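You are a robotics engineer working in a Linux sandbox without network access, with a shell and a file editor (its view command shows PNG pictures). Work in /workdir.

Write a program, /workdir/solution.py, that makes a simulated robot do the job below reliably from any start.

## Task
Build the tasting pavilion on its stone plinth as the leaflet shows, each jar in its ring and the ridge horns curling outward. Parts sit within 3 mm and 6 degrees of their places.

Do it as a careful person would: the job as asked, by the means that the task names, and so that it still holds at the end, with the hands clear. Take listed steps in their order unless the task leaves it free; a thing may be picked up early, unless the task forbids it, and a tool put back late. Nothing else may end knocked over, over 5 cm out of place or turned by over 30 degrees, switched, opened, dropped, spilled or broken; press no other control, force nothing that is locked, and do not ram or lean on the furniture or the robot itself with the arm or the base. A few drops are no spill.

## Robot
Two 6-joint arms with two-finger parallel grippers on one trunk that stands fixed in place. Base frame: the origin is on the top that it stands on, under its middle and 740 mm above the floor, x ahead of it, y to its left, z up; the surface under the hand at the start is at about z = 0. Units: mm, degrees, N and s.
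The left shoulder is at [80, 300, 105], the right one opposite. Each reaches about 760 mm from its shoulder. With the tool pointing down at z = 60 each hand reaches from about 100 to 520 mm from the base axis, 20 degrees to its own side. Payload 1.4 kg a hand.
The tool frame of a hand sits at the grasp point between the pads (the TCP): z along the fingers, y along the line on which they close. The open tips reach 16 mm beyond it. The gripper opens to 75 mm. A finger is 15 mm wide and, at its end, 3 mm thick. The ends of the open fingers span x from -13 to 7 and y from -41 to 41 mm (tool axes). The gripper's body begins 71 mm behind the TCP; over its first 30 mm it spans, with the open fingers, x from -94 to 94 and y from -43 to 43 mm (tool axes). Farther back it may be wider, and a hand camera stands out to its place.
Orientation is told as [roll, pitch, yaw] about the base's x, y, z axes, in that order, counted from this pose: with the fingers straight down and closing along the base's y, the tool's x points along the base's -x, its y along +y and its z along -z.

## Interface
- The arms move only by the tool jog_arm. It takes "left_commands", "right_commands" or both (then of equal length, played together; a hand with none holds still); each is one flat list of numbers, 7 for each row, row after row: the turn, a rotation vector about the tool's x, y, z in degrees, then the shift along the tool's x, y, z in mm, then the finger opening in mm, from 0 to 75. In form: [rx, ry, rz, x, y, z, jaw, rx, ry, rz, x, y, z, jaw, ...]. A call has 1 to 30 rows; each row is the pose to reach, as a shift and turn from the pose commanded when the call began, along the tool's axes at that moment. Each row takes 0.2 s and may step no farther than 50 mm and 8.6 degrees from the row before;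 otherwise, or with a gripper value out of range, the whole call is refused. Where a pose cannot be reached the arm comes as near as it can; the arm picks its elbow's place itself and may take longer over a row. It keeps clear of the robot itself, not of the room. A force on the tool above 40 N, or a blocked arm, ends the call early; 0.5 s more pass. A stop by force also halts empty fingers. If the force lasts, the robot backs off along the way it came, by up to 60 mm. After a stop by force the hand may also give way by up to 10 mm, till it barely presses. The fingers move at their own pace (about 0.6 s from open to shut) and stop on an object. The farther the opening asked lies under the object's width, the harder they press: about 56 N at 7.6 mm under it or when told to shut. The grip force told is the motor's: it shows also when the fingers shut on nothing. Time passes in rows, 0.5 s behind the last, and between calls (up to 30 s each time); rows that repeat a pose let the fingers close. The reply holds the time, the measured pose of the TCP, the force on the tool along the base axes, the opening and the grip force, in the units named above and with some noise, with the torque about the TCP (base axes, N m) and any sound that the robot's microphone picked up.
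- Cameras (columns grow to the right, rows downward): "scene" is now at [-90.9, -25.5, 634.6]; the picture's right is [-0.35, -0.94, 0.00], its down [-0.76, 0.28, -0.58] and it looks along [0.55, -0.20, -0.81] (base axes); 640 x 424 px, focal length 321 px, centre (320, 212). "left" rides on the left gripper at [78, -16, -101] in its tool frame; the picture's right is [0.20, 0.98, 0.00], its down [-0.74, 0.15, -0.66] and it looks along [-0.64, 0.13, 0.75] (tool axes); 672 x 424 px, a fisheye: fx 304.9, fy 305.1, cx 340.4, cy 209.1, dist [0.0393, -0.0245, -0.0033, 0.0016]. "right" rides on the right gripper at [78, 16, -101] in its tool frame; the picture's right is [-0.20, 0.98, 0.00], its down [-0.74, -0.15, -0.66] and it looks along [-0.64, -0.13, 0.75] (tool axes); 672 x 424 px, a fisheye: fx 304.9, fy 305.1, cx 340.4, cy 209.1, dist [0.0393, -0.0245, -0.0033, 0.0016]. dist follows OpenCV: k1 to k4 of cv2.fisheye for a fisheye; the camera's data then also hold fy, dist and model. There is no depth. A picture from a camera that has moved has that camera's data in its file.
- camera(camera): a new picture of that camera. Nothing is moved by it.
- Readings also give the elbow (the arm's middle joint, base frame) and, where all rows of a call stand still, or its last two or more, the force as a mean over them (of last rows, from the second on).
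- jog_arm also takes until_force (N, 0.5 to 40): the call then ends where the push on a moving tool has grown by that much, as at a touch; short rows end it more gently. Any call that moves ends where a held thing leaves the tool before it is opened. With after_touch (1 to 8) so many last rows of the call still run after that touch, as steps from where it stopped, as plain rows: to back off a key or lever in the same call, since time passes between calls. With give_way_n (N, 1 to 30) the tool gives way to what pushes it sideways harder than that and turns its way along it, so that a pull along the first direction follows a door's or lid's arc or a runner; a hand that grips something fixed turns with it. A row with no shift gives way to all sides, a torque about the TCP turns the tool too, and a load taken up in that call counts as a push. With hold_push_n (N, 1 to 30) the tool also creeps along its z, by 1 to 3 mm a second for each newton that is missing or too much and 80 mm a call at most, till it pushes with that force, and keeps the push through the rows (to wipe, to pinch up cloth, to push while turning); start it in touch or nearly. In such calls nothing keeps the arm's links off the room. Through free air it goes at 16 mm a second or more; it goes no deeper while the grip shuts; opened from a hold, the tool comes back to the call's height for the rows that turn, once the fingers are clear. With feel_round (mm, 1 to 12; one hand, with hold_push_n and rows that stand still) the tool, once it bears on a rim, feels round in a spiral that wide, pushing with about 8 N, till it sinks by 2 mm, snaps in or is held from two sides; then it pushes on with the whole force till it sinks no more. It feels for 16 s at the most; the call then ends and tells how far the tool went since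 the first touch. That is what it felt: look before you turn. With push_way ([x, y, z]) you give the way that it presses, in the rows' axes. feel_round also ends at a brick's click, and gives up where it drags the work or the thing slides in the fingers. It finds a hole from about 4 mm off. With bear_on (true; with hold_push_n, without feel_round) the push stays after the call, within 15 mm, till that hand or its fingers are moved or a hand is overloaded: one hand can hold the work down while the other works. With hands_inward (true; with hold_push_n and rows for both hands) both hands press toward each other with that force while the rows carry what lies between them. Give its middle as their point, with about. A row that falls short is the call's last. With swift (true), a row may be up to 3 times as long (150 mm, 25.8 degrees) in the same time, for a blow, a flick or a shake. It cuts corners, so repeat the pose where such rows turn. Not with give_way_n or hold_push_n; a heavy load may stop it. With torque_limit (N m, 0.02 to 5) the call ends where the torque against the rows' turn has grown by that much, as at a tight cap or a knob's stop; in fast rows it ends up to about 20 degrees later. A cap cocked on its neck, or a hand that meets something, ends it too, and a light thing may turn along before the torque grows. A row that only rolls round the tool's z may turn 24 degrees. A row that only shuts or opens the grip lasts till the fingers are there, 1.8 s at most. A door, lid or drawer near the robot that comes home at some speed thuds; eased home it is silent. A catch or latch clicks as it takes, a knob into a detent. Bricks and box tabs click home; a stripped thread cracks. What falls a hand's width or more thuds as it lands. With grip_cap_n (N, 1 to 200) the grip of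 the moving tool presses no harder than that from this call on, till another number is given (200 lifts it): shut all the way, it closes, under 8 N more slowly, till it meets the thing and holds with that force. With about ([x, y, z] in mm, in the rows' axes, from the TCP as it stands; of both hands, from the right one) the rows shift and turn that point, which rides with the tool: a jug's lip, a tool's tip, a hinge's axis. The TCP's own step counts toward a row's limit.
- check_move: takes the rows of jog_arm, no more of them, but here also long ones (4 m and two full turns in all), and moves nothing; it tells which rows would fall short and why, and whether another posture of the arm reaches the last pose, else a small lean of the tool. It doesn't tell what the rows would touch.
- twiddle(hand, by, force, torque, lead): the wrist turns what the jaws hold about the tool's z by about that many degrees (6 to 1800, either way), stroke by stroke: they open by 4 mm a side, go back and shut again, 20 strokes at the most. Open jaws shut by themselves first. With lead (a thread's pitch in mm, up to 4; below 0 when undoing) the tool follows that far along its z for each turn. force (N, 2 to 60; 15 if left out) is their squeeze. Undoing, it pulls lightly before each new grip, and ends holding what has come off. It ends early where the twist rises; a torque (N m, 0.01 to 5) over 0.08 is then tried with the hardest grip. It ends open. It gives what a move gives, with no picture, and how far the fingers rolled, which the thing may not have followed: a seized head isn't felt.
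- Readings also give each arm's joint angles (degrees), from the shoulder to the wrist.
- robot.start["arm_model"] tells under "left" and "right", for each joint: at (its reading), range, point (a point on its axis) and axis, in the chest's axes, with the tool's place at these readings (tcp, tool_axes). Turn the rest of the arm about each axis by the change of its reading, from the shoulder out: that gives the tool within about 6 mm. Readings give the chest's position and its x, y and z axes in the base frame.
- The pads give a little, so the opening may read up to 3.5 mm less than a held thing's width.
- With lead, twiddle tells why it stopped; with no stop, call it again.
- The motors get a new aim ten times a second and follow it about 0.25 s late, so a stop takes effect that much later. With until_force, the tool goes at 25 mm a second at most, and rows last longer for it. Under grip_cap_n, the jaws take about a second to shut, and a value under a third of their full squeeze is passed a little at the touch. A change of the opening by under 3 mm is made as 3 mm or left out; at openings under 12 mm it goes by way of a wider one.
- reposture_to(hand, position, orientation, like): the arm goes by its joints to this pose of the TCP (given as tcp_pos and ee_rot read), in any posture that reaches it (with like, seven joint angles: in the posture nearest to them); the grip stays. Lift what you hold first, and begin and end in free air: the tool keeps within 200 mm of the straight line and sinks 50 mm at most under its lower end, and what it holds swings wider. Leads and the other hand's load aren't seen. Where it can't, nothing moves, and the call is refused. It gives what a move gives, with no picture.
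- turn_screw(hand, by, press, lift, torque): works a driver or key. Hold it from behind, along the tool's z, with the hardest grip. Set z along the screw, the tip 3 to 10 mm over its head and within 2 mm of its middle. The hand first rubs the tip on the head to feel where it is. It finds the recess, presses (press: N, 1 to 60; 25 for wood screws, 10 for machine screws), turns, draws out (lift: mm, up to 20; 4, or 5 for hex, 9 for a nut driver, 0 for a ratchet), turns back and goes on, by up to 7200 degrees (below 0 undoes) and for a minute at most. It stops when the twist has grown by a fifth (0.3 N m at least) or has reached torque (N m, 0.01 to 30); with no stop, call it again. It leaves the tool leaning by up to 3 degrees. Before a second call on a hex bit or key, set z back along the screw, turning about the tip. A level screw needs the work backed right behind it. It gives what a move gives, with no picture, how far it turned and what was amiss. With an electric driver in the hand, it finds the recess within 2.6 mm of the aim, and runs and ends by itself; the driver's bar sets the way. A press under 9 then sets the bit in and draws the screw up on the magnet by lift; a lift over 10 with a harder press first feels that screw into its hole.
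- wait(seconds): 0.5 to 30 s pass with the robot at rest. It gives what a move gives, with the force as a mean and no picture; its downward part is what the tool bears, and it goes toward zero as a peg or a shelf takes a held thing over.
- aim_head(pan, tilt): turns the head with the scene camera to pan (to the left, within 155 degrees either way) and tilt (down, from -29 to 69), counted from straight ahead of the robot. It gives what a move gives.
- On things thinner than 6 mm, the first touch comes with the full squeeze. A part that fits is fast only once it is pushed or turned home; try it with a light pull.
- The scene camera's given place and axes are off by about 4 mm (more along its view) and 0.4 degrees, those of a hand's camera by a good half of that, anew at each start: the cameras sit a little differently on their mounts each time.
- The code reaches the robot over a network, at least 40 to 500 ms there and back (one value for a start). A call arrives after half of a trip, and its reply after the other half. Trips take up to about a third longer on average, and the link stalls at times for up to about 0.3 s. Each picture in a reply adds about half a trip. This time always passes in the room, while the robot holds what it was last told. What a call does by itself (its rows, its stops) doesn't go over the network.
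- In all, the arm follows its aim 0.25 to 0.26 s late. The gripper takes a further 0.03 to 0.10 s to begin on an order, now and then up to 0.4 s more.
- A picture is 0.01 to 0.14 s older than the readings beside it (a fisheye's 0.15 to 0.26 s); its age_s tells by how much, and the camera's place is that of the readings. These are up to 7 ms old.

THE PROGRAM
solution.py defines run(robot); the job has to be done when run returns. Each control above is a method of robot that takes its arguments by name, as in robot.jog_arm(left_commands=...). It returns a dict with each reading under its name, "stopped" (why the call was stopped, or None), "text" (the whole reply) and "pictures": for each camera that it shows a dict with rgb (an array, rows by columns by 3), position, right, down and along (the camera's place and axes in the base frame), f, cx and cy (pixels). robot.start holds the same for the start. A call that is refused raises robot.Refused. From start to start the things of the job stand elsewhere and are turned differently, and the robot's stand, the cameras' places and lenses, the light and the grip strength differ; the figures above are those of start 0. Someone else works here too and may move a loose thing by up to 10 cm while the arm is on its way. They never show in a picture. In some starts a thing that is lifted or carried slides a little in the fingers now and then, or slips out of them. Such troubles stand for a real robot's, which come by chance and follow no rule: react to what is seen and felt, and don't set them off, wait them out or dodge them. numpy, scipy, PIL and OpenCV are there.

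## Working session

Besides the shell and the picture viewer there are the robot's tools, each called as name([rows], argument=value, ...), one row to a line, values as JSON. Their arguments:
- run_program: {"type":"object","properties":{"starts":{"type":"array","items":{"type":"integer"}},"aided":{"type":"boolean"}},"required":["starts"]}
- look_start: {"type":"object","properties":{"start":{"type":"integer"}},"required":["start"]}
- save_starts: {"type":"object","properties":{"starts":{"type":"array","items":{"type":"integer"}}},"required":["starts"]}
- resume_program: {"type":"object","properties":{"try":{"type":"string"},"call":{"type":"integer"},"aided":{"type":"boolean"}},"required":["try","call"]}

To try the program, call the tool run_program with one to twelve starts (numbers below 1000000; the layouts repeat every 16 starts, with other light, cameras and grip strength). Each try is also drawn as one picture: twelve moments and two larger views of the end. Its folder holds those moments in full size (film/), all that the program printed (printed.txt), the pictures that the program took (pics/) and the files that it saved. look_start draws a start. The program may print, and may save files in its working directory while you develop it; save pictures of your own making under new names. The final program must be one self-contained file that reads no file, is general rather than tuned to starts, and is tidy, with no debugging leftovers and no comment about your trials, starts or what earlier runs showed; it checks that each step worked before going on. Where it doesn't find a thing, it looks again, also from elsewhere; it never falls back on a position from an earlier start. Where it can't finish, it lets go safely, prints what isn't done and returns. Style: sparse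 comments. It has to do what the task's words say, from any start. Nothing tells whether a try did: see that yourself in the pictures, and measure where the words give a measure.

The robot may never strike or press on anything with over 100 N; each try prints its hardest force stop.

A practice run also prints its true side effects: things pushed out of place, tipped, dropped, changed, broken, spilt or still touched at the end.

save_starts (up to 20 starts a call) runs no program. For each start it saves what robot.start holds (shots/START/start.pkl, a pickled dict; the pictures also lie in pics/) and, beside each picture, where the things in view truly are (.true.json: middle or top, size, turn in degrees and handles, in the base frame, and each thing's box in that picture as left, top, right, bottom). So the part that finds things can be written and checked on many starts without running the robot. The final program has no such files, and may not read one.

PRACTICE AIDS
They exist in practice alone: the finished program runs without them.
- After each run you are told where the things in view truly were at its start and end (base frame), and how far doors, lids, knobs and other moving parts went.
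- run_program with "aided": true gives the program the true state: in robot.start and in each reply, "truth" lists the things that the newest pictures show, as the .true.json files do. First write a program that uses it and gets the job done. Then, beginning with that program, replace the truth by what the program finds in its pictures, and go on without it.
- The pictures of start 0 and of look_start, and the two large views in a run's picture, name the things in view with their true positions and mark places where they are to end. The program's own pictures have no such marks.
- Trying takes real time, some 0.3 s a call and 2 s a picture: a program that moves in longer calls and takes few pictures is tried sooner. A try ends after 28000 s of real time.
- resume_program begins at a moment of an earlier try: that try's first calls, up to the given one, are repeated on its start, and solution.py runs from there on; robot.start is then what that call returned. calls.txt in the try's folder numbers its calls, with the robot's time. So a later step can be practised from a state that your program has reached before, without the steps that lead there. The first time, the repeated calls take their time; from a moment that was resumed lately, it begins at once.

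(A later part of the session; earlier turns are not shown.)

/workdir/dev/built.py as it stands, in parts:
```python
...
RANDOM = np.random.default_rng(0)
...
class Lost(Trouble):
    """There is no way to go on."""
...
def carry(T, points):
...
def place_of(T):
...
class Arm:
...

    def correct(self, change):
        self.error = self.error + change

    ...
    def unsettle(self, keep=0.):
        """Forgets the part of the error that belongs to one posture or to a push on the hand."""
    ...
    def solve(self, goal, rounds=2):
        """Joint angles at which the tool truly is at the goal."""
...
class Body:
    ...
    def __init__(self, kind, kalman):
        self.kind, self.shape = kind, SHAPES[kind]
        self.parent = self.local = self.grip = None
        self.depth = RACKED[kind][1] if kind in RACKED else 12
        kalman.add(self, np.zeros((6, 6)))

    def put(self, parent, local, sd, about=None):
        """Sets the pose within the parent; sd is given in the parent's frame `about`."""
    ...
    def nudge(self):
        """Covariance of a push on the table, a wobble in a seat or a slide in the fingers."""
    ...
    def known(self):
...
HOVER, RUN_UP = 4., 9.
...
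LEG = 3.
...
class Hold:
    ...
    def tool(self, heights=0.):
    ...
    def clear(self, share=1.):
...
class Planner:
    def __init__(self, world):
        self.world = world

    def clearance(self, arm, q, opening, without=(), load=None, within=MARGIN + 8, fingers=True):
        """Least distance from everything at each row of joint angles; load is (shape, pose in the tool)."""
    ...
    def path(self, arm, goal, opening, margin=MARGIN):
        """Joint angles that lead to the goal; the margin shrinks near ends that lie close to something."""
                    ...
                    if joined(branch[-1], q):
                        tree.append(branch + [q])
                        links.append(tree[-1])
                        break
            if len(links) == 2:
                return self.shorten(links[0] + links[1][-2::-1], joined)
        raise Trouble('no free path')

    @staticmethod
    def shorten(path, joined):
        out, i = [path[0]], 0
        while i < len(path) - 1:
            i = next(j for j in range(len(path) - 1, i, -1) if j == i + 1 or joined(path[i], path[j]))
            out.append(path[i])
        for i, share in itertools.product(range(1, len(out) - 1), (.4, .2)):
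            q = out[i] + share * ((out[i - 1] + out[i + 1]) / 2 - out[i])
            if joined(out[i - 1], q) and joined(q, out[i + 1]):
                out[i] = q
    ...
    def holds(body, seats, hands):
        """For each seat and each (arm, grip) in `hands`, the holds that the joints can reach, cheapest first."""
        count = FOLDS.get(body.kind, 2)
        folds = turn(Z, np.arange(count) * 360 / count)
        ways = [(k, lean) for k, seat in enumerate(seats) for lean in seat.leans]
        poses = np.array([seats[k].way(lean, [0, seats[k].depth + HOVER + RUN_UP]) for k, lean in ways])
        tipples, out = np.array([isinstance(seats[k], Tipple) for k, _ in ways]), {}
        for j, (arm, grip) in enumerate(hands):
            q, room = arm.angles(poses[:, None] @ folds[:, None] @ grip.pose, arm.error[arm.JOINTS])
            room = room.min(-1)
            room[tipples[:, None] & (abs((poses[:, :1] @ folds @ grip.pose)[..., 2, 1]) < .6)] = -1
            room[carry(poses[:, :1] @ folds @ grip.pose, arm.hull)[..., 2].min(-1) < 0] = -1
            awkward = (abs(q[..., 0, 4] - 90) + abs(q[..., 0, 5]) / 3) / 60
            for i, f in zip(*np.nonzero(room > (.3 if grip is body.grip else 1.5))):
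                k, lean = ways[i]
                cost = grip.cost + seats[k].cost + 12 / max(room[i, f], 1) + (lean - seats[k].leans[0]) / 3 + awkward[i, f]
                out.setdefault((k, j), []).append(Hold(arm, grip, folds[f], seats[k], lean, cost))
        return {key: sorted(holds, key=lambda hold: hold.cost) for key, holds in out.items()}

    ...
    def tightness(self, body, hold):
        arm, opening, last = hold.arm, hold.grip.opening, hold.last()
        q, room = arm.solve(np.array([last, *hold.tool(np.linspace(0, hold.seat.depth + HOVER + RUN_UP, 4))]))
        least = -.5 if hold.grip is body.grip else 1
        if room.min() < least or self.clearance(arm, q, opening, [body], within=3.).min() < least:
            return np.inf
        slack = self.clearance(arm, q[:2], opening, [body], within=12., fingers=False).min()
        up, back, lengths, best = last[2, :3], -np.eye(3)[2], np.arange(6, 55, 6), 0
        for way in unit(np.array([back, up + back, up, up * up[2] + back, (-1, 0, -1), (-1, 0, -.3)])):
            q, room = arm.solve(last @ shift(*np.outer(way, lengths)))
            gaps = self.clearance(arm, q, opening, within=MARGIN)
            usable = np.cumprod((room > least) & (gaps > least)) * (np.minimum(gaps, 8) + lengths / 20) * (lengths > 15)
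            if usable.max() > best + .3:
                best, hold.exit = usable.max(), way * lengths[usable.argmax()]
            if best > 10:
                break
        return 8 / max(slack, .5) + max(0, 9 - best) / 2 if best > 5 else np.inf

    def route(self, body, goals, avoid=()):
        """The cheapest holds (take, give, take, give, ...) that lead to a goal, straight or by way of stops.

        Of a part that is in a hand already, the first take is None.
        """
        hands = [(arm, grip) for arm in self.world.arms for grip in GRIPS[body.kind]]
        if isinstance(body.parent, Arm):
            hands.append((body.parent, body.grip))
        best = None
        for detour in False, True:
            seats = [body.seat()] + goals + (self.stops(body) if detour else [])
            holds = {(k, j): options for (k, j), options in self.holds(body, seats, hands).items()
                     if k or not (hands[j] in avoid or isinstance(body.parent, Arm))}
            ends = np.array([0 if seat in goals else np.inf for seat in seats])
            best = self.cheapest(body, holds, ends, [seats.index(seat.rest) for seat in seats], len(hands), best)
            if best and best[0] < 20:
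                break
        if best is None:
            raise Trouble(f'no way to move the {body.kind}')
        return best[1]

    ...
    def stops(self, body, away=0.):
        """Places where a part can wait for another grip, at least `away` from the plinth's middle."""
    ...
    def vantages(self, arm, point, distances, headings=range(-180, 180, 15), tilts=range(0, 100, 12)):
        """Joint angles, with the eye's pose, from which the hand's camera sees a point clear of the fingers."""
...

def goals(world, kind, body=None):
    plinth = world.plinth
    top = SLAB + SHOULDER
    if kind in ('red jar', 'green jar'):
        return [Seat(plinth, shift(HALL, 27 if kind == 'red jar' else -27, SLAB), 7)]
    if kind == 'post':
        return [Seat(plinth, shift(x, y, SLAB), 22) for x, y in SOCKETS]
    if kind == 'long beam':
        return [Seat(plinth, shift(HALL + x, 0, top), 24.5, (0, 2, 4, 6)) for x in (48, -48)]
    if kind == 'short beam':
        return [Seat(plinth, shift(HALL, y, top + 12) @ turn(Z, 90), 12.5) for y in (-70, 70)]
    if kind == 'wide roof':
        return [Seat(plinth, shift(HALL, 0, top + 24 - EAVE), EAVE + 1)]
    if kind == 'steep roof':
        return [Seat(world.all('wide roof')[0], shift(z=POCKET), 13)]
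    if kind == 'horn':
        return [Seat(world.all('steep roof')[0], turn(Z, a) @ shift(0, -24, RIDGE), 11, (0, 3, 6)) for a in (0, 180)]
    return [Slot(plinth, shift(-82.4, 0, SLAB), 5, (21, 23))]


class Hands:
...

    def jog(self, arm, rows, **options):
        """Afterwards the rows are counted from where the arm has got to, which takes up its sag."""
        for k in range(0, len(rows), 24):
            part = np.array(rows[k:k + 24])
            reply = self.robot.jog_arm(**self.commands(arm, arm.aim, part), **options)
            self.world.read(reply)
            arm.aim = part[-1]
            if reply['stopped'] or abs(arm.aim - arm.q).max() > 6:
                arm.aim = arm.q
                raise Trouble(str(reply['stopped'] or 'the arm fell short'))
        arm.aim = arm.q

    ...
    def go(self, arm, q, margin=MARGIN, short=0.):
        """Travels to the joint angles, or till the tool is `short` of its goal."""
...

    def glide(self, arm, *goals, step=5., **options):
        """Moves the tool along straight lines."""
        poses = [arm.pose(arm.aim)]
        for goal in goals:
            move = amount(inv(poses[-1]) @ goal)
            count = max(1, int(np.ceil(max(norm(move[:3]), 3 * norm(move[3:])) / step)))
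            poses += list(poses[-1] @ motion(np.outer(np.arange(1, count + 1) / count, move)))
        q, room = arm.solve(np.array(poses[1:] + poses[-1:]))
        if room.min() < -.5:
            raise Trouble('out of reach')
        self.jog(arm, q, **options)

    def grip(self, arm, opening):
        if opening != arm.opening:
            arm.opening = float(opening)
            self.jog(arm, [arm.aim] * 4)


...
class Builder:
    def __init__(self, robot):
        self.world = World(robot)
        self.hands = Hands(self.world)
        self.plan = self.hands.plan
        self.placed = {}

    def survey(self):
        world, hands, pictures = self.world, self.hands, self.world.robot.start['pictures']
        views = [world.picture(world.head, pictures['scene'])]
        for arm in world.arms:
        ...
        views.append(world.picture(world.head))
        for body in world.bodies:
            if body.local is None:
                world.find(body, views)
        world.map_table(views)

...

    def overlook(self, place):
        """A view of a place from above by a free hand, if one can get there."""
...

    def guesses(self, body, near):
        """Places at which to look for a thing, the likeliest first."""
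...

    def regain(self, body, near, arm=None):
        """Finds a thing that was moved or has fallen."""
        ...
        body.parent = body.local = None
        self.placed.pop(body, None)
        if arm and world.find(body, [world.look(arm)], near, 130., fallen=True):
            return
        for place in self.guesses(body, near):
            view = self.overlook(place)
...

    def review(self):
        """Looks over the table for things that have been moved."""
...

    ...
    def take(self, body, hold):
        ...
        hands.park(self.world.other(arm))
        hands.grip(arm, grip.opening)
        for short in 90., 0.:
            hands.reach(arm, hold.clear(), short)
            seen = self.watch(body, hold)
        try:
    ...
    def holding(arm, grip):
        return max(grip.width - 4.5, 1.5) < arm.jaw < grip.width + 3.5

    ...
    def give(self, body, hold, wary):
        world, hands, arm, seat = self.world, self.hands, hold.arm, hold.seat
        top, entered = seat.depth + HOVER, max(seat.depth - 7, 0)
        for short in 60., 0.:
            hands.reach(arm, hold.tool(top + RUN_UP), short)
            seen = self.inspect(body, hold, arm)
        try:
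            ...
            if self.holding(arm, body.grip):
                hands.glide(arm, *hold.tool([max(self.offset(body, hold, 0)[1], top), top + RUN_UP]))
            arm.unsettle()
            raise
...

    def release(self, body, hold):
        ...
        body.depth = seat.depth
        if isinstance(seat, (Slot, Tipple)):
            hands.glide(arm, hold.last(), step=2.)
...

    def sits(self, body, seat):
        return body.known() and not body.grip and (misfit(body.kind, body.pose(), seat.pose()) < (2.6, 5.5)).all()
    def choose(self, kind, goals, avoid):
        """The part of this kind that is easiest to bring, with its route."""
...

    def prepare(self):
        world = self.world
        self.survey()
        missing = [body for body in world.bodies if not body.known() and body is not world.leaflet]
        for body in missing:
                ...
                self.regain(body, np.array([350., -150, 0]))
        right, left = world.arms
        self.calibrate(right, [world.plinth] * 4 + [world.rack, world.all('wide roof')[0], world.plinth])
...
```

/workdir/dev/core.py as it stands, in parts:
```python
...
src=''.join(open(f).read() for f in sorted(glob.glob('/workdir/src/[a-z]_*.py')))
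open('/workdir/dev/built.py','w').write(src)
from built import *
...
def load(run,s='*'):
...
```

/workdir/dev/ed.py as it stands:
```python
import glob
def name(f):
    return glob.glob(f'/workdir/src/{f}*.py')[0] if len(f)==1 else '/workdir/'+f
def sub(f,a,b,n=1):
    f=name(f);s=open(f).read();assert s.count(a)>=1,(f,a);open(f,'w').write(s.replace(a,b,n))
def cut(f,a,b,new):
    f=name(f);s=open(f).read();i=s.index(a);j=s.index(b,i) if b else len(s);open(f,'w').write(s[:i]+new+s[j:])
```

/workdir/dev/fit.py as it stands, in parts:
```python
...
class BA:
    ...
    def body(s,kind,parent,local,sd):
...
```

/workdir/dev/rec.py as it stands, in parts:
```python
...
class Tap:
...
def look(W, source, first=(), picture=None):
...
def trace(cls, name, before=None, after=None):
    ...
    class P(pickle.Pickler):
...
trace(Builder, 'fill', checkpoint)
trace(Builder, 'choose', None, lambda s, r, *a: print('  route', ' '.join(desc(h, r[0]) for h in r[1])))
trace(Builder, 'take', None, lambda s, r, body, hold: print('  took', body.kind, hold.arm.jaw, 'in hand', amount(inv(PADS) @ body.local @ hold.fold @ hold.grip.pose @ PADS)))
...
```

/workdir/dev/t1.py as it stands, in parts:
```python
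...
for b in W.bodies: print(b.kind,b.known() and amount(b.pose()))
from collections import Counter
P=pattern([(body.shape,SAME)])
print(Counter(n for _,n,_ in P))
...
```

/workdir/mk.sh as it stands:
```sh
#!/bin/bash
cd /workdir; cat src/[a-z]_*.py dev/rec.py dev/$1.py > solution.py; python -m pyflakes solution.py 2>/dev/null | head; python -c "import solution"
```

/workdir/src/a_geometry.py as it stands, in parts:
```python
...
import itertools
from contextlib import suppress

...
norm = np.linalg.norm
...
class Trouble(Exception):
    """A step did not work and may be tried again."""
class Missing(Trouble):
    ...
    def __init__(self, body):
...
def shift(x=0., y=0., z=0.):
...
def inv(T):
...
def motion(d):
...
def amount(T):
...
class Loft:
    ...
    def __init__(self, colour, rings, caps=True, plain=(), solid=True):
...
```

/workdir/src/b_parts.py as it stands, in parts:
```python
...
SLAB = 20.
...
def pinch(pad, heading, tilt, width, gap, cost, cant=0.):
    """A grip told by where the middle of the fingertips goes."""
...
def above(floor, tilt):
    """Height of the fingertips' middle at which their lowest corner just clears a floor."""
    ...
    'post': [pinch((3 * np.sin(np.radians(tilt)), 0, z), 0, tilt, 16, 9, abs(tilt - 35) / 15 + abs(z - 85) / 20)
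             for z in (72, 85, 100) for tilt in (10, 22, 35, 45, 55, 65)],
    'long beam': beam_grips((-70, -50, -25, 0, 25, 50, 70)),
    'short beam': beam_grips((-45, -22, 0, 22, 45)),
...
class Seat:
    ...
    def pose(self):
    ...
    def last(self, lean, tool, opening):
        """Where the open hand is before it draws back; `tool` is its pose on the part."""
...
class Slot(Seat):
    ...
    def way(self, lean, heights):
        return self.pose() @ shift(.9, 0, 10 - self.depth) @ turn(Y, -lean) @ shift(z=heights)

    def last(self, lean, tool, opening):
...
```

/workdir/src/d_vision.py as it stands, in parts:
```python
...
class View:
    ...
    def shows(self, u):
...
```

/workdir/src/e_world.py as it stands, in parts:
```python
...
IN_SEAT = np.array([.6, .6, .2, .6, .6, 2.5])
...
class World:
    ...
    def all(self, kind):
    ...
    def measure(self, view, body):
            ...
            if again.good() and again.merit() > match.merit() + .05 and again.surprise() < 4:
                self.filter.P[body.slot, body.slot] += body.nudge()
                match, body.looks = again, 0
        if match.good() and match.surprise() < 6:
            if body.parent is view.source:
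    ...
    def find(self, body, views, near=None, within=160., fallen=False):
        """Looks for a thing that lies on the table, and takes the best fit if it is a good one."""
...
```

```bash
cd /workdir && sed -n '/== sign/,$p' runs/014_start0/printed.txt | cut -c1-120 | grep -v "look.*scene" | awk '{printf "%s |", $0} END{print ""}' | sed 's/  */ /g; s/wide!([^)]*)//g; s/gree!([^)]*)//g;s/plin([^)]*)//g' | cut -c1-5000; cd dev; python z.py 14 0 sign 110 216 218 223
```

```text
== sign n495 t898 real955 | route r12:1@[247. 93.] r12:3l21@[ 231. -306.] | look 195 n500 right rack(222,0.72,0.90,0.3) sign(54,0.79,0.95,1.0) | look 196 n502 right rack(534,0.70,0.98,1.0) sign(148,0.71,0.88,1.6) | look 197 n504 right rack(508,0.69,0.99,1.5) sign(159,0.71,0.91,2.0) | look 198 n508 right sign(138,0.67,0.82,1.4) | took sign 4.0 in hand [-1.05 0.11 -1.01 0.82 -1.22 0.02] | route - r*:3l21@[ 231. -306.] | look 199 n511 right  sign(137,0.67,0.85,0.7) | look 200 n513 right  sign(136,0.66,0.97,1.0)  | look 202 n516 right  sign(135,0.65,0.85,0.9)   | doubt 0.43 | off h9.0: side 1.43 up 9.07 | off h9.0: side 0.28 up 8.73 | off h0.0: side 0.58 up 3.32 | off h0.0: side 0.58 up 3.32 |the sign did not go in; trying again | route - r*:3l21@[ 231. -306.] | look 203 n520 right  sign(136,0.68,0.83,0.7) | look 204 n522 right  sign(135,0.67,0.83,0.6)  | look 206 n525 right  sign(135,0.63,0.84,0.7) | look 207 n528 left  sign(61,0.75,0.67,2.0) | off h9.0: side 1.13 up 12.31 | off h9.0: side 0.67 up 8.43 | off h9.0: side 0.39 up 9.79 | off h0.0: side 0.97 up 3.52 | off h0.0: side 0.97 up 3.52 |the sign did not go in; trying again | route - r*:3l21@[ 231. -306.] | look 208 n535 right  sign(137,0.67,0.83,0.6)  | look 209 n537 right  sign(137,0.65,0.79,0.6)  | look 211 n540 right  sign(137,0.65,0.85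,0.4)   | look 212 n543 left  sign(63,0.74,0.67,1.8) | off h9.0: side 0.38 up 11.60 | off h0.0: side 0.52 up 3.53 | off h0.0: side 0.52 up 3.53 |the sign did not go in; trying again | route - r*:3l21@[ 231. -306.] | look 213 n548 right  sign(136,0.68,0.81,0.7)  | look 214 n550 right  sign(135,0.63,0.85,1.1)  | look 216 n553 right  sign(137,0.66,0.84,0.5)   | look 217 n556 left  sign(61,0.74,0.68,1.7) | off h9.0: side 0.50 up 11.11 | off h0.0: side 0.95 up 3.22 | off h0.0: side 0.95 up 3.22 |the sign did not go in; trying again | route - r*:3l21@[ 231. -306.] | look 218 n561 right  sign(136,0.66,0.85,0.7)   | look 219 n563 right  sign(135,0.63,0.84,0.9)  | look 221 n566 right  sign(136,0.68,0.84,0.7)  | look 222 n569 left  sign(67,0.75,0.71,1.0) | off h9.0: side 1.34 up 10.91 | off h9.0: side 1.36 up 9.82 | off h9.0: side 0.58 up 8.97 | off h9.0: side 0.38 up 9.19 | off h0.0: side 1.07 up 1.73 | off h0.0: side 1.06 up 1.54 | off h0.0: side 0.93 up 1.29 | look 223 n579 right  sign(133,0.61,0.85,2.0)   | off h0.0: side 0.53 up 1.10 | off h0.0: side 0.53 up 1.10 | release [0.53 1.1 ] [-5.5, 0.4, 12.1] | look 224 n583 right sign(136,0.75,0.86,1.4) | put sign [ 0.05 -0.44 -0.03 -0.04 -0.13 -0.1 ] |DONE 584 1082.6 1222.3054325580597 |
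```

View /workdir/v/a.png

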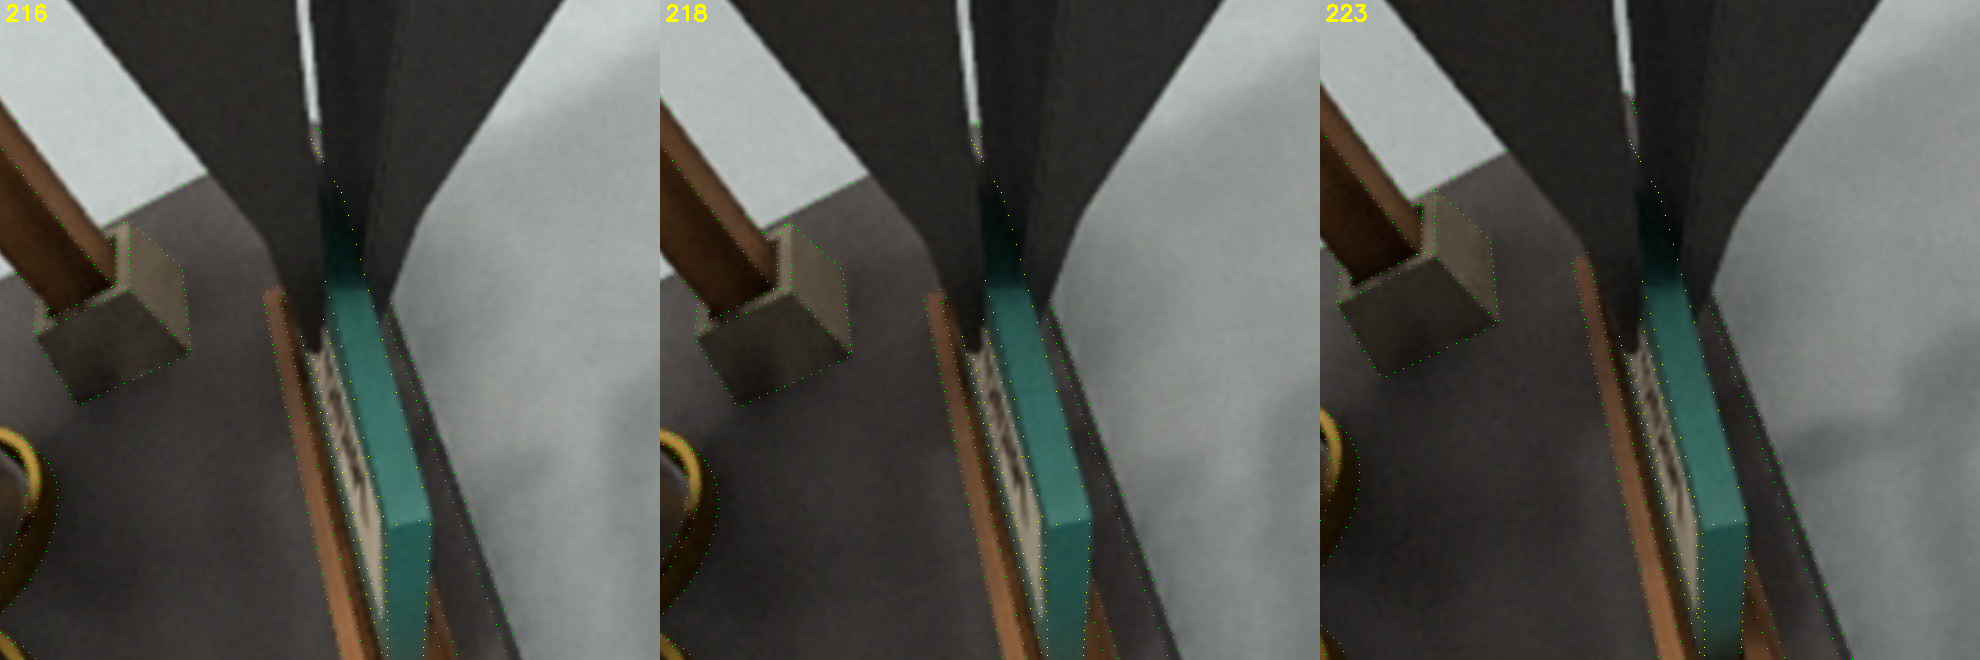

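```bash
cd /workdir && sed -n 1,58p src/a_geometry.py && python - <<'E'
import sys;sys.path.insert(0,'dev')
from ed import *
# sign
sub('b',"shift(.9, 0, 10 - self.depth)","shift(.9, 0, 5)")
sub('g',"shift(-82.4, 0, SLAB), 5, (21, 23))","shift(-82.4, 0, SLAB), 7.5, (21, 23))")
sub('g',"def goals(world, kind, body=None):","def goals(world, kind):")
# lying posts
sub('b',"""             for z in (72, 85, 100) for tilt in (10, 22, 35, 45, 55, 65)],""","""             for z in (72, 85, 100) for tilt in (10, 22, 35, 45, 55, 65)]
    + [pinch((8 - above(0, tilt - 90), 0, z), 0, tilt, 16, 9, 5) for z in (72, 95) for tilt in (56, 65, 78, 90)],""")
# held grips may be a little deeper than planned
sub('f',"""    def __init__(self, world):
        self.world = world
""","""    def __init__(self, world):
        self.world, self.failures = world, Counter()
""")
sub('f',"""    @staticmethod
    def holds(body, seats, hands):""","""    def holds(self, body, seats, hands):""")
sub('f',"arm.hull)[..., 2].min(-1) < 0] = -1","arm.hull)[..., 2].min(-1) < (-5 if grip is body.grip else 0)] = -1")
sub('f',"""                cost = grip.cost + seats[k].cost + 12 / max(room[i, f], 1) + (lean - seats[k].leans[0]) / 3 + awkward[i, f]
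""","""                cost = grip.cost + seats[k].cost + 12 / max(room[i, f], 1) + (lean - seats[k].leans[0]) / 3
                cost += awkward[i, f] + 2 * self.failures[arm, grip]
""")
cut('f',"        least = -.5 if hold.grip is body.grip else 1\n        if room.min()","        up, back, lengths","""        least = -.5 if hold.grip is body.grip else 1
        tips = min(self.clearance(arm, q, opening, [body], within=3.).min(), least)
        if room.min() < least or tips < (-4 if hold.grip is body.grip else least):
            return np.inf
        slack = self.clearance(arm, q[:2], opening, [body], within=12., fingers=False).min()
        if slack < least:
            return np.inf
""")
sub('f',"(room > least) & (gaps > least))","(room > least) & (gaps > tips))")
sub('f',"return 8 / max(slack, .5) + max(0, 9 - best) / 2 if best > 5 else np.inf","return 8 / max(slack, .5) + max(0, 9 - best) / 2 + 2 * (least - tips) if best > 5 else np.inf")
sub('f',"def route(self, body, goals, avoid=()):","def route(self, body, goals):")
sub('f',"if k or not (hands[j] in avoid or isinstance(body.parent, Arm))}","if k or not isinstance(body.parent, Arm)}")
sub('a',"from contextlib import suppress","from collections import Counter\nfrom contextlib import suppress")
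cut('g',"    def glide(","    def grip(",'''    def glide(self, arm, *goals, step=5., partly=False):
        """Moves the tool along straight lines; with `partly`, as far as the joints allow."""
        poses = [arm.pose(arm.aim)]
        for goal in goals:
            move = amount(inv(poses[-1]) @ goal)
            count = max(1, int(np.ceil(max(norm(move[:3]), 3 * norm(move[3:])) / step)))
            poses += list(poses[-1] @ motion(np.outer(np.arange(1, count + 1) / count, move)))
        q, room = arm.solve(np.array(poses[1:] + poses[-1:]))
        reached = np.minimum.accumulate(room) > -1.5
        if not (partly or reached.all()):
            raise Trouble('out of reach')
        self.jog(arm, q[reached])

''')
sub('g',"def jog(self, arm, rows, **options):","def jog(self, arm, rows):")
sub('g',"arm.aim, part), **options)","arm.aim, part))")
E
python - <<'E'
import pickle
s=pickle.load(open('/workdir/shots/0/start.pkl','rb'))
print([j['range'] for j in s['arm_model']['right']['joints']] if 'joints' in s['arm_model']['right'] else s['arm_model']['right'])
E
```

```text
"""Builds the tasting pavilion.

Models of the parts are fitted to the pictures; a Kalman filter learns the errors of the arms and
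cameras from the same fits. Grips and paths are planned against those models.
Units: mm and degrees. Poses are 4x4 matrices, small motions are (shift, rotation vector).
"""
import itertools
from contextlib import suppress

import cv2
import numpy as np
from scipy.linalg import block_diag
from scipy.spatial import ConvexHull
from scipy.spatial.distance import cdist
from scipy.spatial.transform import Rotation

X, Y, Z = 0, 1, 2
SAME = np.eye(4)
DOWN = np.diag([-1., 1., -1., 1.])
norm = np.linalg.norm
RANDOM = np.random.default_rng(0)


class Trouble(Exception):
    """A step did not work and may be tried again."""


class Missing(Trouble):
    """A thing is not where it was believed to be."""

    def __init__(self, body):
        super().__init__(f'the {body.kind} is not where it was')
        self.body = body


class Jammed(Trouble):
    """A part did not go into its seat."""


class Lost(Trouble):
    """There is no way to go on."""


# ---------------------------------------------------------------- geometry

def shift(x=0., y=0., z=0.):
    p = np.stack(np.broadcast_arrays(x, y, z), -1)
    T = np.tile(SAME, p.shape[:-1] + (1, 1))
    T[..., :3, 3] = p
    return T


def turn(axis, angle):
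    a = np.radians(np.asarray(angle, float))
    T = np.tile(SAME, a.shape + (1, 1))
    i, j = (axis + 1) % 3, (axis + 2) % 3
    T[..., i, i] = T[..., j, j] = np.cos(a)
    T[..., j, i] = np.sin(a)
{'at': [0.37, 26.53, 0.0, 73.57, 81.52, 89.73, 0.66], 'range': [[-148.0, 173.0], [-88.0, 118.0], [0.0, 0.0], [2.0, 175.0], [-88.0, 88.0], [2.0, 178.0], [-118.0, 118.0]], 'point': [[60.0, -300.0, -40.9], [80.0, -299.8, 0.0], [80.0, -299.8, 0.0], [197.9, -299.1, 236.2], [449.6, -297.5, 252.4], [487.0, -297.3, 177.3], [446.6, -297.3, 143.1]], 'axis': [[0.0, 0.0, 1.0], [-0.0064, 1.0, 0.0], [0.0, 0.0, 0.0], [-0.0064, 1.0, 0.0], [-0.0064, 1.0, 0.0], [-0.9996, -0.0064, 0.0281], [-0.0281, 0.0045, -0.9996]], 'slides': [False, False, False, False, False, False, False], 'tcp': [398.9, -296.5, 13.4], 'tool_axes': [[-0.9996, 0.005, 0.0281], [0.0052, 1.0, 0.0044], [-0.0281, 0.0045, -0.9996]]}
```

```bash
cd /workdir && grep -n "partly\|failures\|Counter\|avoid" src/*.py | cut -c1-170; grep -n "7.5, (21" src/g_act.py; python -c "
import sys;sys.path.insert(0,'dev');import os;os.chdir('dev');import core"; cat dev/u6.py dev/all6.sh
```

```text
src/a_geometry.py:8:from collections import Counter
src/f_plan.py:34:        self.world, self.failures = world, Counter()
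src/f_plan.py:153:                cost += awkward[i, f] + 2 * self.failures[arm, grip]
src/g_act.py:93:    def glide(self, arm, *goals, step=5., partly=False):
src/g_act.py:94:        """Moves the tool along straight lines; with `partly`, as far as the joints allow."""
src/g_act.py:102:        if not (partly or reached.all()):
src/h_build.py:255:    def choose(self, kind, goals, avoid):
src/h_build.py:261:                    holds = self.plan.route(body, goals, avoid)
src/h_build.py:275:        world, avoid, wary = self.world, [], False
src/h_build.py:281:                body, (take, give, *_) = self.choose(kind, [goal], avoid)
23:    return [Slot(plinth, shift(-82.4, 0, SLAB), 7.5, (21, 23))]
from core import *
class R:pass
LEAF={0:(651,0,2),1:(655,-25,0),2:(655,60,0),3:(600,-20,0),4:(648,75,-4),5:(666,72,0),6:(617,168,0),7:(663,-30,-2),8:(648,-54,1),9:(600,45,2),10:(660,69,0),11:(485,132,-2),12:(660,60,0),13:(657,-45,0),14:(609,117,0),15:(660,60,0)}
def setup(s):
    r=R();r.start=pickle.load(open(f'../shots/{s}/start.pkl','rb'));W=World(r);used=[]
    for k,T in truth(s):
        b=[b for b in W.all(k) if b not in used][0];used.append(b)
        if not b.parent:b.put(None,T,ON_TABLE)
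    if s in(6,11):W.plinth.put(None,shift(307,-200) if s==6 else shift(257,-250),ON_TABLE)
    W.leaflet.put(None,shift(*LEAF[s][:2])@turn(Z,LEAF[s][2]),ON_TABLE)
    W.table[:]=(GRID[...,1]<300)&(GRID[...,1]>-720)&(GRID[...,0]<680)
    for a in W.arms:a.q=PARKS[a.name]
    return W
def desc(h,b):
    return f'{h.arm.name[0]}{GRIPS[b.kind].index(h.grip)}:{h.cost:.0f}'+((f'/{amount(h.seat.local)[5]:.0f}' if h.seat.parent else '@'+','.join(f'{v:.0f}' for v in h.seat.local[:2,3])) if b.kind=='horn' else '')+(f'l{h.lean}' if h.lean else '')
KINDS=('red jar','green jar','post','long beam','short beam','wide roof','steep roof','horn','sign')
if __name__=='__main__':
  for s in map(int,sys.argv[2:]):
    W=setup(s);P=Planner(W);out=[];t0=time.time()
    for kind in KINDS:
        todo=W.all(kind);G=goals(W,kind)
        for b,g in zip(todo,G):
            t=time.time()
            try:
              if sys.argv[1]=='all' or kind.split()[0] in sys.argv[1]:
                legs=P.route(b,[g]);out.append(f'{kind}: '+' '.join(desc(h,b) for h in legs)+f' ({time.time()-t:.0f}s)'*(time.time()-t>2))
            except Trouble as e:out.append(f'{kind}: FAIL')
            b.put(g.parent,g.local,IN_SEAT)
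    print(s,round(time.time()-t0),'; '.join(out),flush=True)
export OMP_NUM_THREADS=1
python -c "import core"; (python u6.py $1 0 1 2 3 4 5 6 7 & (sleep 1; python u6.py $1 8 9 10 11 12 13 14 15); wait) 2>&1 | sort -n
```

```bash
cd /workdir && python - <<'E'
import sys;sys.path.insert(0,'dev')
from ed import *
sub('g',"np.minimum.accumulate(room) > -1.5","np.minimum.accumulate(room) > -1")
sub('h',"        self.placed = {}\n","        self.placed, self.missing = {}, {}\n")
cut('h',"    def overlook(self, place):","    def guesses(",'''    def overlook(self, point, *without):
        """A view of a point from above by a free hand, if one can get there."""
        world, hands = self.world, self.hands
        for arm in sorted(world.arms, key=lambda arm: abs(point[1] - 300 * arm.side) + RANDOM.normal(0, 100)):
            q, eyes = self.plan.vantages(arm, point, (230, 280, 330), tilts=range(0, 50 if point[2] < 30 else 100, 12))
            for i in RANDOM.permutation(len(q))[:0 if arm.held else 80]:
                if self.plan.clearance(arm, q[i], arm.jaw, within=36.)[0] > 35 and world.shows(eyes[i], point, *without):
                    with suppress(Trouble):
                        hands.go(arm, q[i], 25.)
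                        return world.look(arm, without)

''')
cut('h',"    def regain(","    def review(",'''    def regain(self, body, near, seat=None):
        """Finds a thing that was moved or has fallen, unless it is in the seat after all."""
        world = self.world
        self.placed.pop(body, None)
        arm = min(world.arms, key=lambda arm: norm(place_of(arm.pose()) - near))
        if seat and seat.parent:
            body.put(seat.parent, seat.local, IN_SEAT)
            body.depth = seat.depth
            for _ in range(2):
                view = self.overlook(carry(body.pose(), body.shape.middle[None])[0], body)
                if view and view.matches[body].used:
                    return
        body.parent = body.local = None
        if world.find(body, [world.look(arm)], near, 130., fallen=True):
            return
        for place in self.guesses(body, near):
            view = self.overlook(np.array([place[0], place[1], 10.]))
            if view and world.find(body, [view], place, 200., fallen=True):
                return
        raise Lost(f'the {body.kind} was not found')

    def take_stock(self):
        """Finds what has slipped from a hand or was missed at its place."""
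        for arm in self.world.arms:
            body = arm.held
            if body and not self.holding(arm, body.grip):
                print(f'the {body.kind} has slipped from the fingers')
                seat = body.bound_for
                near = place_of(body.pose())
                self.missing[body] = near, seat if seat and norm(place_of(seat.pose()) - near) < 40 else None
                arm.held = body.grip = body.parent = body.local = None
        for body in list(self.missing):
            self.regain(body, *self.missing[body])
            del self.missing[body]
        if not any(arm.held for arm in self.world.arms):
            self.review()

''')
sub('h',"""            hands.grip(arm, grip.opening)
            hands.glide(arm, hold.clear())
            raise
""","""            hands.grip(arm, grip.opening)
            hands.glide(arm, hold.clear(), partly=True)
            raise
""")
sub('h',"""        self.placed.pop(body, None)
        hands.glide(arm, *hold.tool(np.linspace(0, hold.seat.depth + HOVER + RUN_UP, 4)[1:]), step=4.)
        self.world.look(arm, [body])
""","""        body.bound_for = hold.seat
        self.placed.pop(body, None)
        hands.glide(arm, *hold.tool(np.linspace(0, hold.seat.depth + HOVER + RUN_UP, 4)[1:]), step=4., partly=True)
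        self.world.look(arm, [body])
""")
sub('h',"return max(grip.width - 4.5, 1.5) < arm.jaw < grip.width + 3.5","return max(grip.width - 5.5, 1.8) < arm.jaw < grip.width + 3.5")
sub('h',"""        top, entered = seat.depth + HOVER, max(seat.depth - 7, 0)
""","""        top, entered = seat.depth + HOVER, max(seat.depth - 7, 0)
        body.bound_for = seat
""")
sub('h',"top + RUN_UP]))\n            arm.unsettle()","top + RUN_UP]), partly=True)\n            arm.unsettle()")
cut('h',"        if isinstance(seat, (Slot, Tipple)):","    def sits(",'''        self.missing[body] = place_of(body.pose()), body.seat()
        if isinstance(seat, (Slot, Tipple)):
            hands.glide(arm, hold.last(), step=2., partly=True)
        hands.glide(arm, hold.clear(.3), hold.clear(), step=4., partly=True)
        arm.unsettle()
        for source in arm, self.world.head:
            match = self.world.look(source, [body]).matches[body]
            if match.used and match.size > 12:
                del self.missing[body]
                return

''')
cut('h',"    def choose(","    def prepare(",'''    def choose(self, kind, goal, regrip):
        """The part of this kind that is easiest to bring, with its route."""
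        options = []
        for body in sorted(self.world.all(kind), key=lambda body: body.grip is None):
            if body.grip:
                with suppress(Trouble):
                    if not regrip:
                        return body, self.plan.route(body, [goal])
                return body, self.plan.route(body, self.plan.stops(body))
            if body not in self.placed:
                with suppress(Trouble):
                    holds = self.plan.route(body, [goal])
                    astray = body.parent is not None and body.parent is not self.world.rack
                    options.append((sum(hold.cost + LEG for hold in holds) - 99 * astray, len(options), body, holds))
        if not options:
            raise Trouble(f'no way to bring the {kind}')
        return min(options)[2:]

    def fill(self, kind, goal):
        """Brings a part to its place, starting afresh from what is seen after each trouble."""
        jams = troubles = 0
        for _ in range(30):
            body = hold = None
            try:
                self.take_stock()
                for body in self.world.all(kind):
                    if self.sits(body, goal):
                        self.placed[body] = goal
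                        return
                body, (take, give, *_) = self.choose(kind, goal, regrip=troubles > 3)
                hold = take or give
                if take:
                    self.take(body, take)
                    troubles = 0
                else:
                    self.give(body, give, wary=jams > 0)
            except Lost:
                raise
            except Trouble as trouble:
                print(f'{trouble}; trying again')
                troubles += 1
                jams += isinstance(trouble, Jammed)
                if isinstance(trouble, Missing):
                    self.missing[trouble.body] = place_of(trouble.body.pose()), trouble.body.seat()
                elif hold:
                    self.plan.failures[hold.arm, hold.grip] += 1
                if isinstance(trouble, Jammed):
                    body.loosen(.2)
        raise Lost(f'the {kind} would not go into its place')

''')
sub('c',"        self.parent = self.local = self.grip = None\n        self.depth","        self.parent = self.local = self.grip = self.bound_for = None\n        self.depth")
sub('c',"    def correct(self, change):\n        if self.local is not None:",'''    def loosen(self, share=1.):
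        self.filter.P[self.slot, self.slot] += share * self.nudge()
        self.looks = 0

    def correct(self, change):
        if self.local is not None:''')
sub('e',"""                self.filter.P[body.slot, body.slot] += body.nudge()
                match, body.looks = again, 0
""","""                body.loosen()
                match = again
""")
cut('h',"        missing = [body for body in world.bodies if not body.known()","        right, left = world.arms",'''        for body in world.bodies:
            if not body.known() and body is not world.leaflet:
                self.regain(body, np.array([350., -150, 0]))
''')
E
python - <<'E'
import sys;sys.path.insert(0,'/workdir/dev')
from ed import *
sub('dev/rec.py',"trace(Builder, 'choose', None, lambda s, r, *a:","trace(Builder, 'choose', None, lambda s, r, *a, **k:")
E
./mk.sh full; cd dev; time bash all6.sh all | cut -c1-420
```

```text
0 1 red jar: r2:-0 r2:0; green jar: r2:0 r2:0; post: r8:1 r8:0; post: r8:1 r8:0; post: r8:0 r8:0; post: r8:0 r8:0; long beam: r24:0 r24:7l6; long beam: r46:4 r46:8l6; short beam: r18:1 r18:1; short beam: r19:2 r19:2; wide roof: r4:1 r4:1; steep roof: r2:0 r2:1; horn: r12:6/0 r12:4/0; horn: r1:0/0 r1:1/-90 r16:4/-90 r16:6/180; sign: r12:1 r12:3l23
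1 2 red jar: r3:1 r3:1; green jar: r4:2 r4:2; post: r8:0 r8:0; post: r8:1 r8:0; post: r14:1 r14:1; post: r8:1 r8:1; long beam: r24:1 r24:5l6; long beam: r24:1 r24:6l6; short beam: r13:3 r13:3; short beam: l18:1 l18:1 r18:1 r18:1; wide roof: r4:1 r4:1; steep roof: r1:-0 r1:1; horn: l6:1/0 l6:5@339,-17l45 r23:4@339,-17 r23:4/0; horn: l5:-0/0 l5:5@145,-216l45 r27:3@145,-216 r27:4/180; sign: r12:1 r12:2l23
2 3 red jar: r2:1 r2:-0; green jar: r2:0 r2:-0; post: r8:1 r8:0; post: r8:0 r8:0; post: r8:0 r8:0; post: l8:1 l8:0; long beam: r24:1 r24:5l6; long beam: r25:2 r25:4l4; short beam: r18:1 r18:1; short beam: l17:0 l17:0 r18:0 r18:2; wide roof: r4:1 r4:1; steep roof: r2:1 r2:1; horn: l6:1/0 l6:8@131,25l45 r23:4@131,25 r23:4/0; horn: l5:0/0 l5:1/90 l15:5/90 l15:4/180; sign: r12:1 r12:2l23
3 3 red jar: r2:-0 r2:1; green jar: r2:0 r2:1; post: r8:1 r8:0; post: r8:1 r8:0; post: r7:1 r7:1; post: r8:1 r8:1; long beam: r32:3 r32:9l6; long beam: r46:3 r46:11l6; short beam: r18:1 r18:1; short beam: r18:1 r18:1; wide roof: r4:1 r4:2; steep roof: r2:0 r2:1; horn: l6:1/0 l6:8@348,-95l45 r21:8@348,-95 r21:11/0; horn: l5:-0/0 l5:6@355,112l45 r24:8@355,112 r24:9/180; sign: l7:4 l7:5l23
4 2 red jar: r4:1 r4:1; green jar: r2:0 r2:0; post: r8:1 r8:0; post: r8:0 r8:0; post: r14:1 r14:1; post: r8:0 r8:1; long beam: l24:0 l24:0 r24:0 r24:5l6; long beam: r24:1 r24:6l6; short beam: r18:2 r18:1; short beam: l18:2 l18:1 r18:1 r18:1; wide roof: r1:1 r1:1; steep roof: r1:2 r1:1; horn: r11:6/0 r11:4/0; horn: r1:0/0 r1:1/-90 r18:7/-90 r18:5/180; sign: r12:0 r12:2l23
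5 2 red jar: r2:0 r2:-0; green jar: r3:1 r3:1; post: r8:-0 r8:0; post: r8:-0 r8:0; post: r8:-0 r8:0; post: l8:1 l8:0; long beam: r25:1 r25:5l6; long beam: l20:4 l20:4l2; short beam: r18:1 r18:1; short beam: l19:3 l19:1 r18:1 r18:2; wide roof: r4:1 r4:1; steep roof: r7:1 r7:1 r2:0 r2:1; horn: r1:0/0 r1:1/90 r13:5/90 r13:4/0; horn: r1:0/0 r1:1/90 l15:5/90 l15:4/180; sign: r12:1 r12:2l23
6 2 red jar: r1:1 r1:1; green jar: r2:0 r2:-0; post: r8:0 r8:0; post: r8:0 r8:0; post: r8:1 r8:0; post: r8:1 r8:1; long beam: r26:2 r26:5l4; long beam: l20:3 l20:4l2; short beam: r17:1 r17:2; short beam: r6:5 r6:4; wide roof: r4:1 r4:1; steep roof: r2:0 r2:1; horn: l6:1/0 l6:6@125,-48l45 r23:4@125,-48 r23:4/0; horn: l5:-0/0 l5:1/90 l15:4/90 l15:4/180; sign: r12:1 r12:2l23
7 1 red jar: r3:1 r3:1; green jar: r2:0 r2:0; post: r8:1 r8:0; post: r8:1 r8:0; post: r8:1 r8:0; post: r8:0 r8:0; long beam: r24:1 r24:7l6; long beam: r38:3 r38:8l6; short beam: r18:1 r18:1; short beam: r13:4 r13:3; wide roof: r4:0 r4:1; steep roof: r1:1 r1:1; horn: r11:5/0 r11:4/0; horn: r1:0/0 r1:1/-90 r17:4/-90 r17:4/180; sign: r12:1 r12:3l23
8 3 red jar: r2:0 r2:-0; green jar: r2:0 r2:-0; post: r8:-0 r8:0; post: r8:-0 r8:0; post: r8:-0 r8:0; post: l8:-0 l8:0; long beam: l6:5 l6:11l6; long beam: r25:1 r25:4l4; short beam: r18:1 r18:1; short beam: l17:2 l17:0 r18:1 r18:2; wide roof: r4:0 r4:1; steep roof: r8:2 r8:2 r2:1 r2:1; horn: l5:0/0 l5:5@331,-15l45 r23:4@331,-15 r23:4/0; horn: l0:3/0 l0:1/180 l16:4/180 l16:4/180; sign: r12:1 r12:2l23
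9 2 red jar: r2:-0 r2:-0; green jar: r2:-0 r2:0; post: r8:-0 r8:0; post: r8:-0 r8:1; post: r7:1 r7:1; post: l8:0 l8:0; long beam: r25:1 r25:4l4; long beam: r25:1 r25:5l4; short beam: r19:2 r19:2; short beam: r19:3 r19:2; wide roof: r5:1 r5:2; steep roof: r2:1 r2:2; horn: r1:0/0 r1:5@195,-512l45 r20:7@195,-512 r20:8/0; horn: r1:0/0 r1:1/90 l15:5/90 l15:4/180; sign: l13:2 l13:3l23
10 2 red jar: r2:-0 r2:-0; green jar: r3:1 r3:1; post: r8:0 r8:0; post: r8:0 r8:1; post: r8:1 r8:0; post: l8:0 l8:0; long beam: r20:3 r20:5l2; long beam: l27:3 l27:2; short beam: r6:4 r6:4; short beam: l20:2 l20:5; wide roof: r4:1 r4:2; steep roof: r7:3 r7:1 r2:0 r2:2; horn: r12:4/0 r12:3/0; horn: l5:0/0 l5:0/90 l15:5/90 l15:4/180; sign: l12:1 l12:2l23
11 4 red jar: r2:-0 r2:0; green jar: r2:0 r2:1; post: r8:0 r8:0; post: r8:0 r8:0; post: l10:3 l10:2; post: l8:1 l8:0; long beam: r24:1 r24:5l6; long beam: r39:3 r39:6l4; short beam: r19:2 r19:2; short beam: r18:1 r18:2; wide roof: r4:0 r4:2; steep roof: r7:1 r7:1 r2:0 r2:1; horn: r0:2/0 r0:6@157,-436l45 r22:5@157,-436 r22:8/0; horn: l5:0/0 l5:1/90 l15:5/90 l15:7/180l6; sign: l14:2 l14:3l23
12 3 red jar: r2:-0 r2:-0; green jar: r2:0 r2:-0; post: r8:0 r8:0; post: r8:0 r8:0; post: r8:0 r8:0; post: l8:0 l8:0; long beam: l24:0 l24:0 r24:0 r24:5l6; long beam: r25:1 r25:4l4; short beam: l17:1 l17:0 r18:1 r18:1; short beam: l20:4 l20:2 r18:1 r18:2; wide roof: r4:1 r4:1; steep roof: r2:1 r2:1; horn: l5:0/0 l5:5@335,-16l45 r23:3@335,-16 r23:4/0; horn: l5:0/0 l5:1/90 l15:5/90 l15:4/180; sign: r12:0 r12:2l23
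13 2 red jar: r2:0 r2:0; green jar: r3:1 r3:1; post: r8:1 r8:0; post: r8:1 r8:0; post: r8:0 r8:0; post: r8:0 r8:0; long beam: r24:0 r24:7l6; long beam: r38:2 r38:8l6; short beam: l17:0 l17:0 r18:0 r18:1; short beam: r18:1 r18:1; wide roof: r4:0 r4:1; steep roof: r3:2 r3:1; horn: r11:5/0 r11:4/0; horn: r1:0/0 r1:1/-90 r16:4/-90 r16:6/180; sign: r12:1 r12:3l23
14 3 red jar: r2:-0 r2:-0; green jar: r2:0 r2:0; post: r8:0 r8:0; post: r8:0 r8:1; post: l9:1 l9:1; post: l8:0 l8:0; long beam: r24:2 r24:4l6; long beam: l27:3 l27:4; short beam: r18:1 r18:1; short beam: r13:3 r13:3; wide roof: r5:0 r5:2; steep roof: r2:1 r2:2; horn: l5:0/0 l5:1/90 r5:1/90 r5:5@295,-616l45 r21:6@295,-616 r21:8/0 (2s); horn: l5:0/0 l5:1/90 l15:5/90 l15:4/180; sign: l13:2 l13:3l23
15 1 red jar: r2:-0 r2:-0; green jar: r2:0 r2:-0; post: r8:0 r8:0; post: r8:0 r8:0; post: r8:1 r8:0; post: l8:0 l8:0; long beam: r24:0 r24:5l6; long beam: l20:5 l20:4l2; short beam: r18:2 r18:1; short beam: r18:2 r18:2; wide roof: r4:0 r4:1; steep roof: r2:9 r2:1; horn: r10:4/0 r10:4/0; horn: l5:1/0 l5:0/90 r5:1/90 r5:1/180 l16:4/180 l16:4/180; sign: l12:1 l12:2l23
real	0m21.269s
user	0m36.813s
sys	0m0.144s
```

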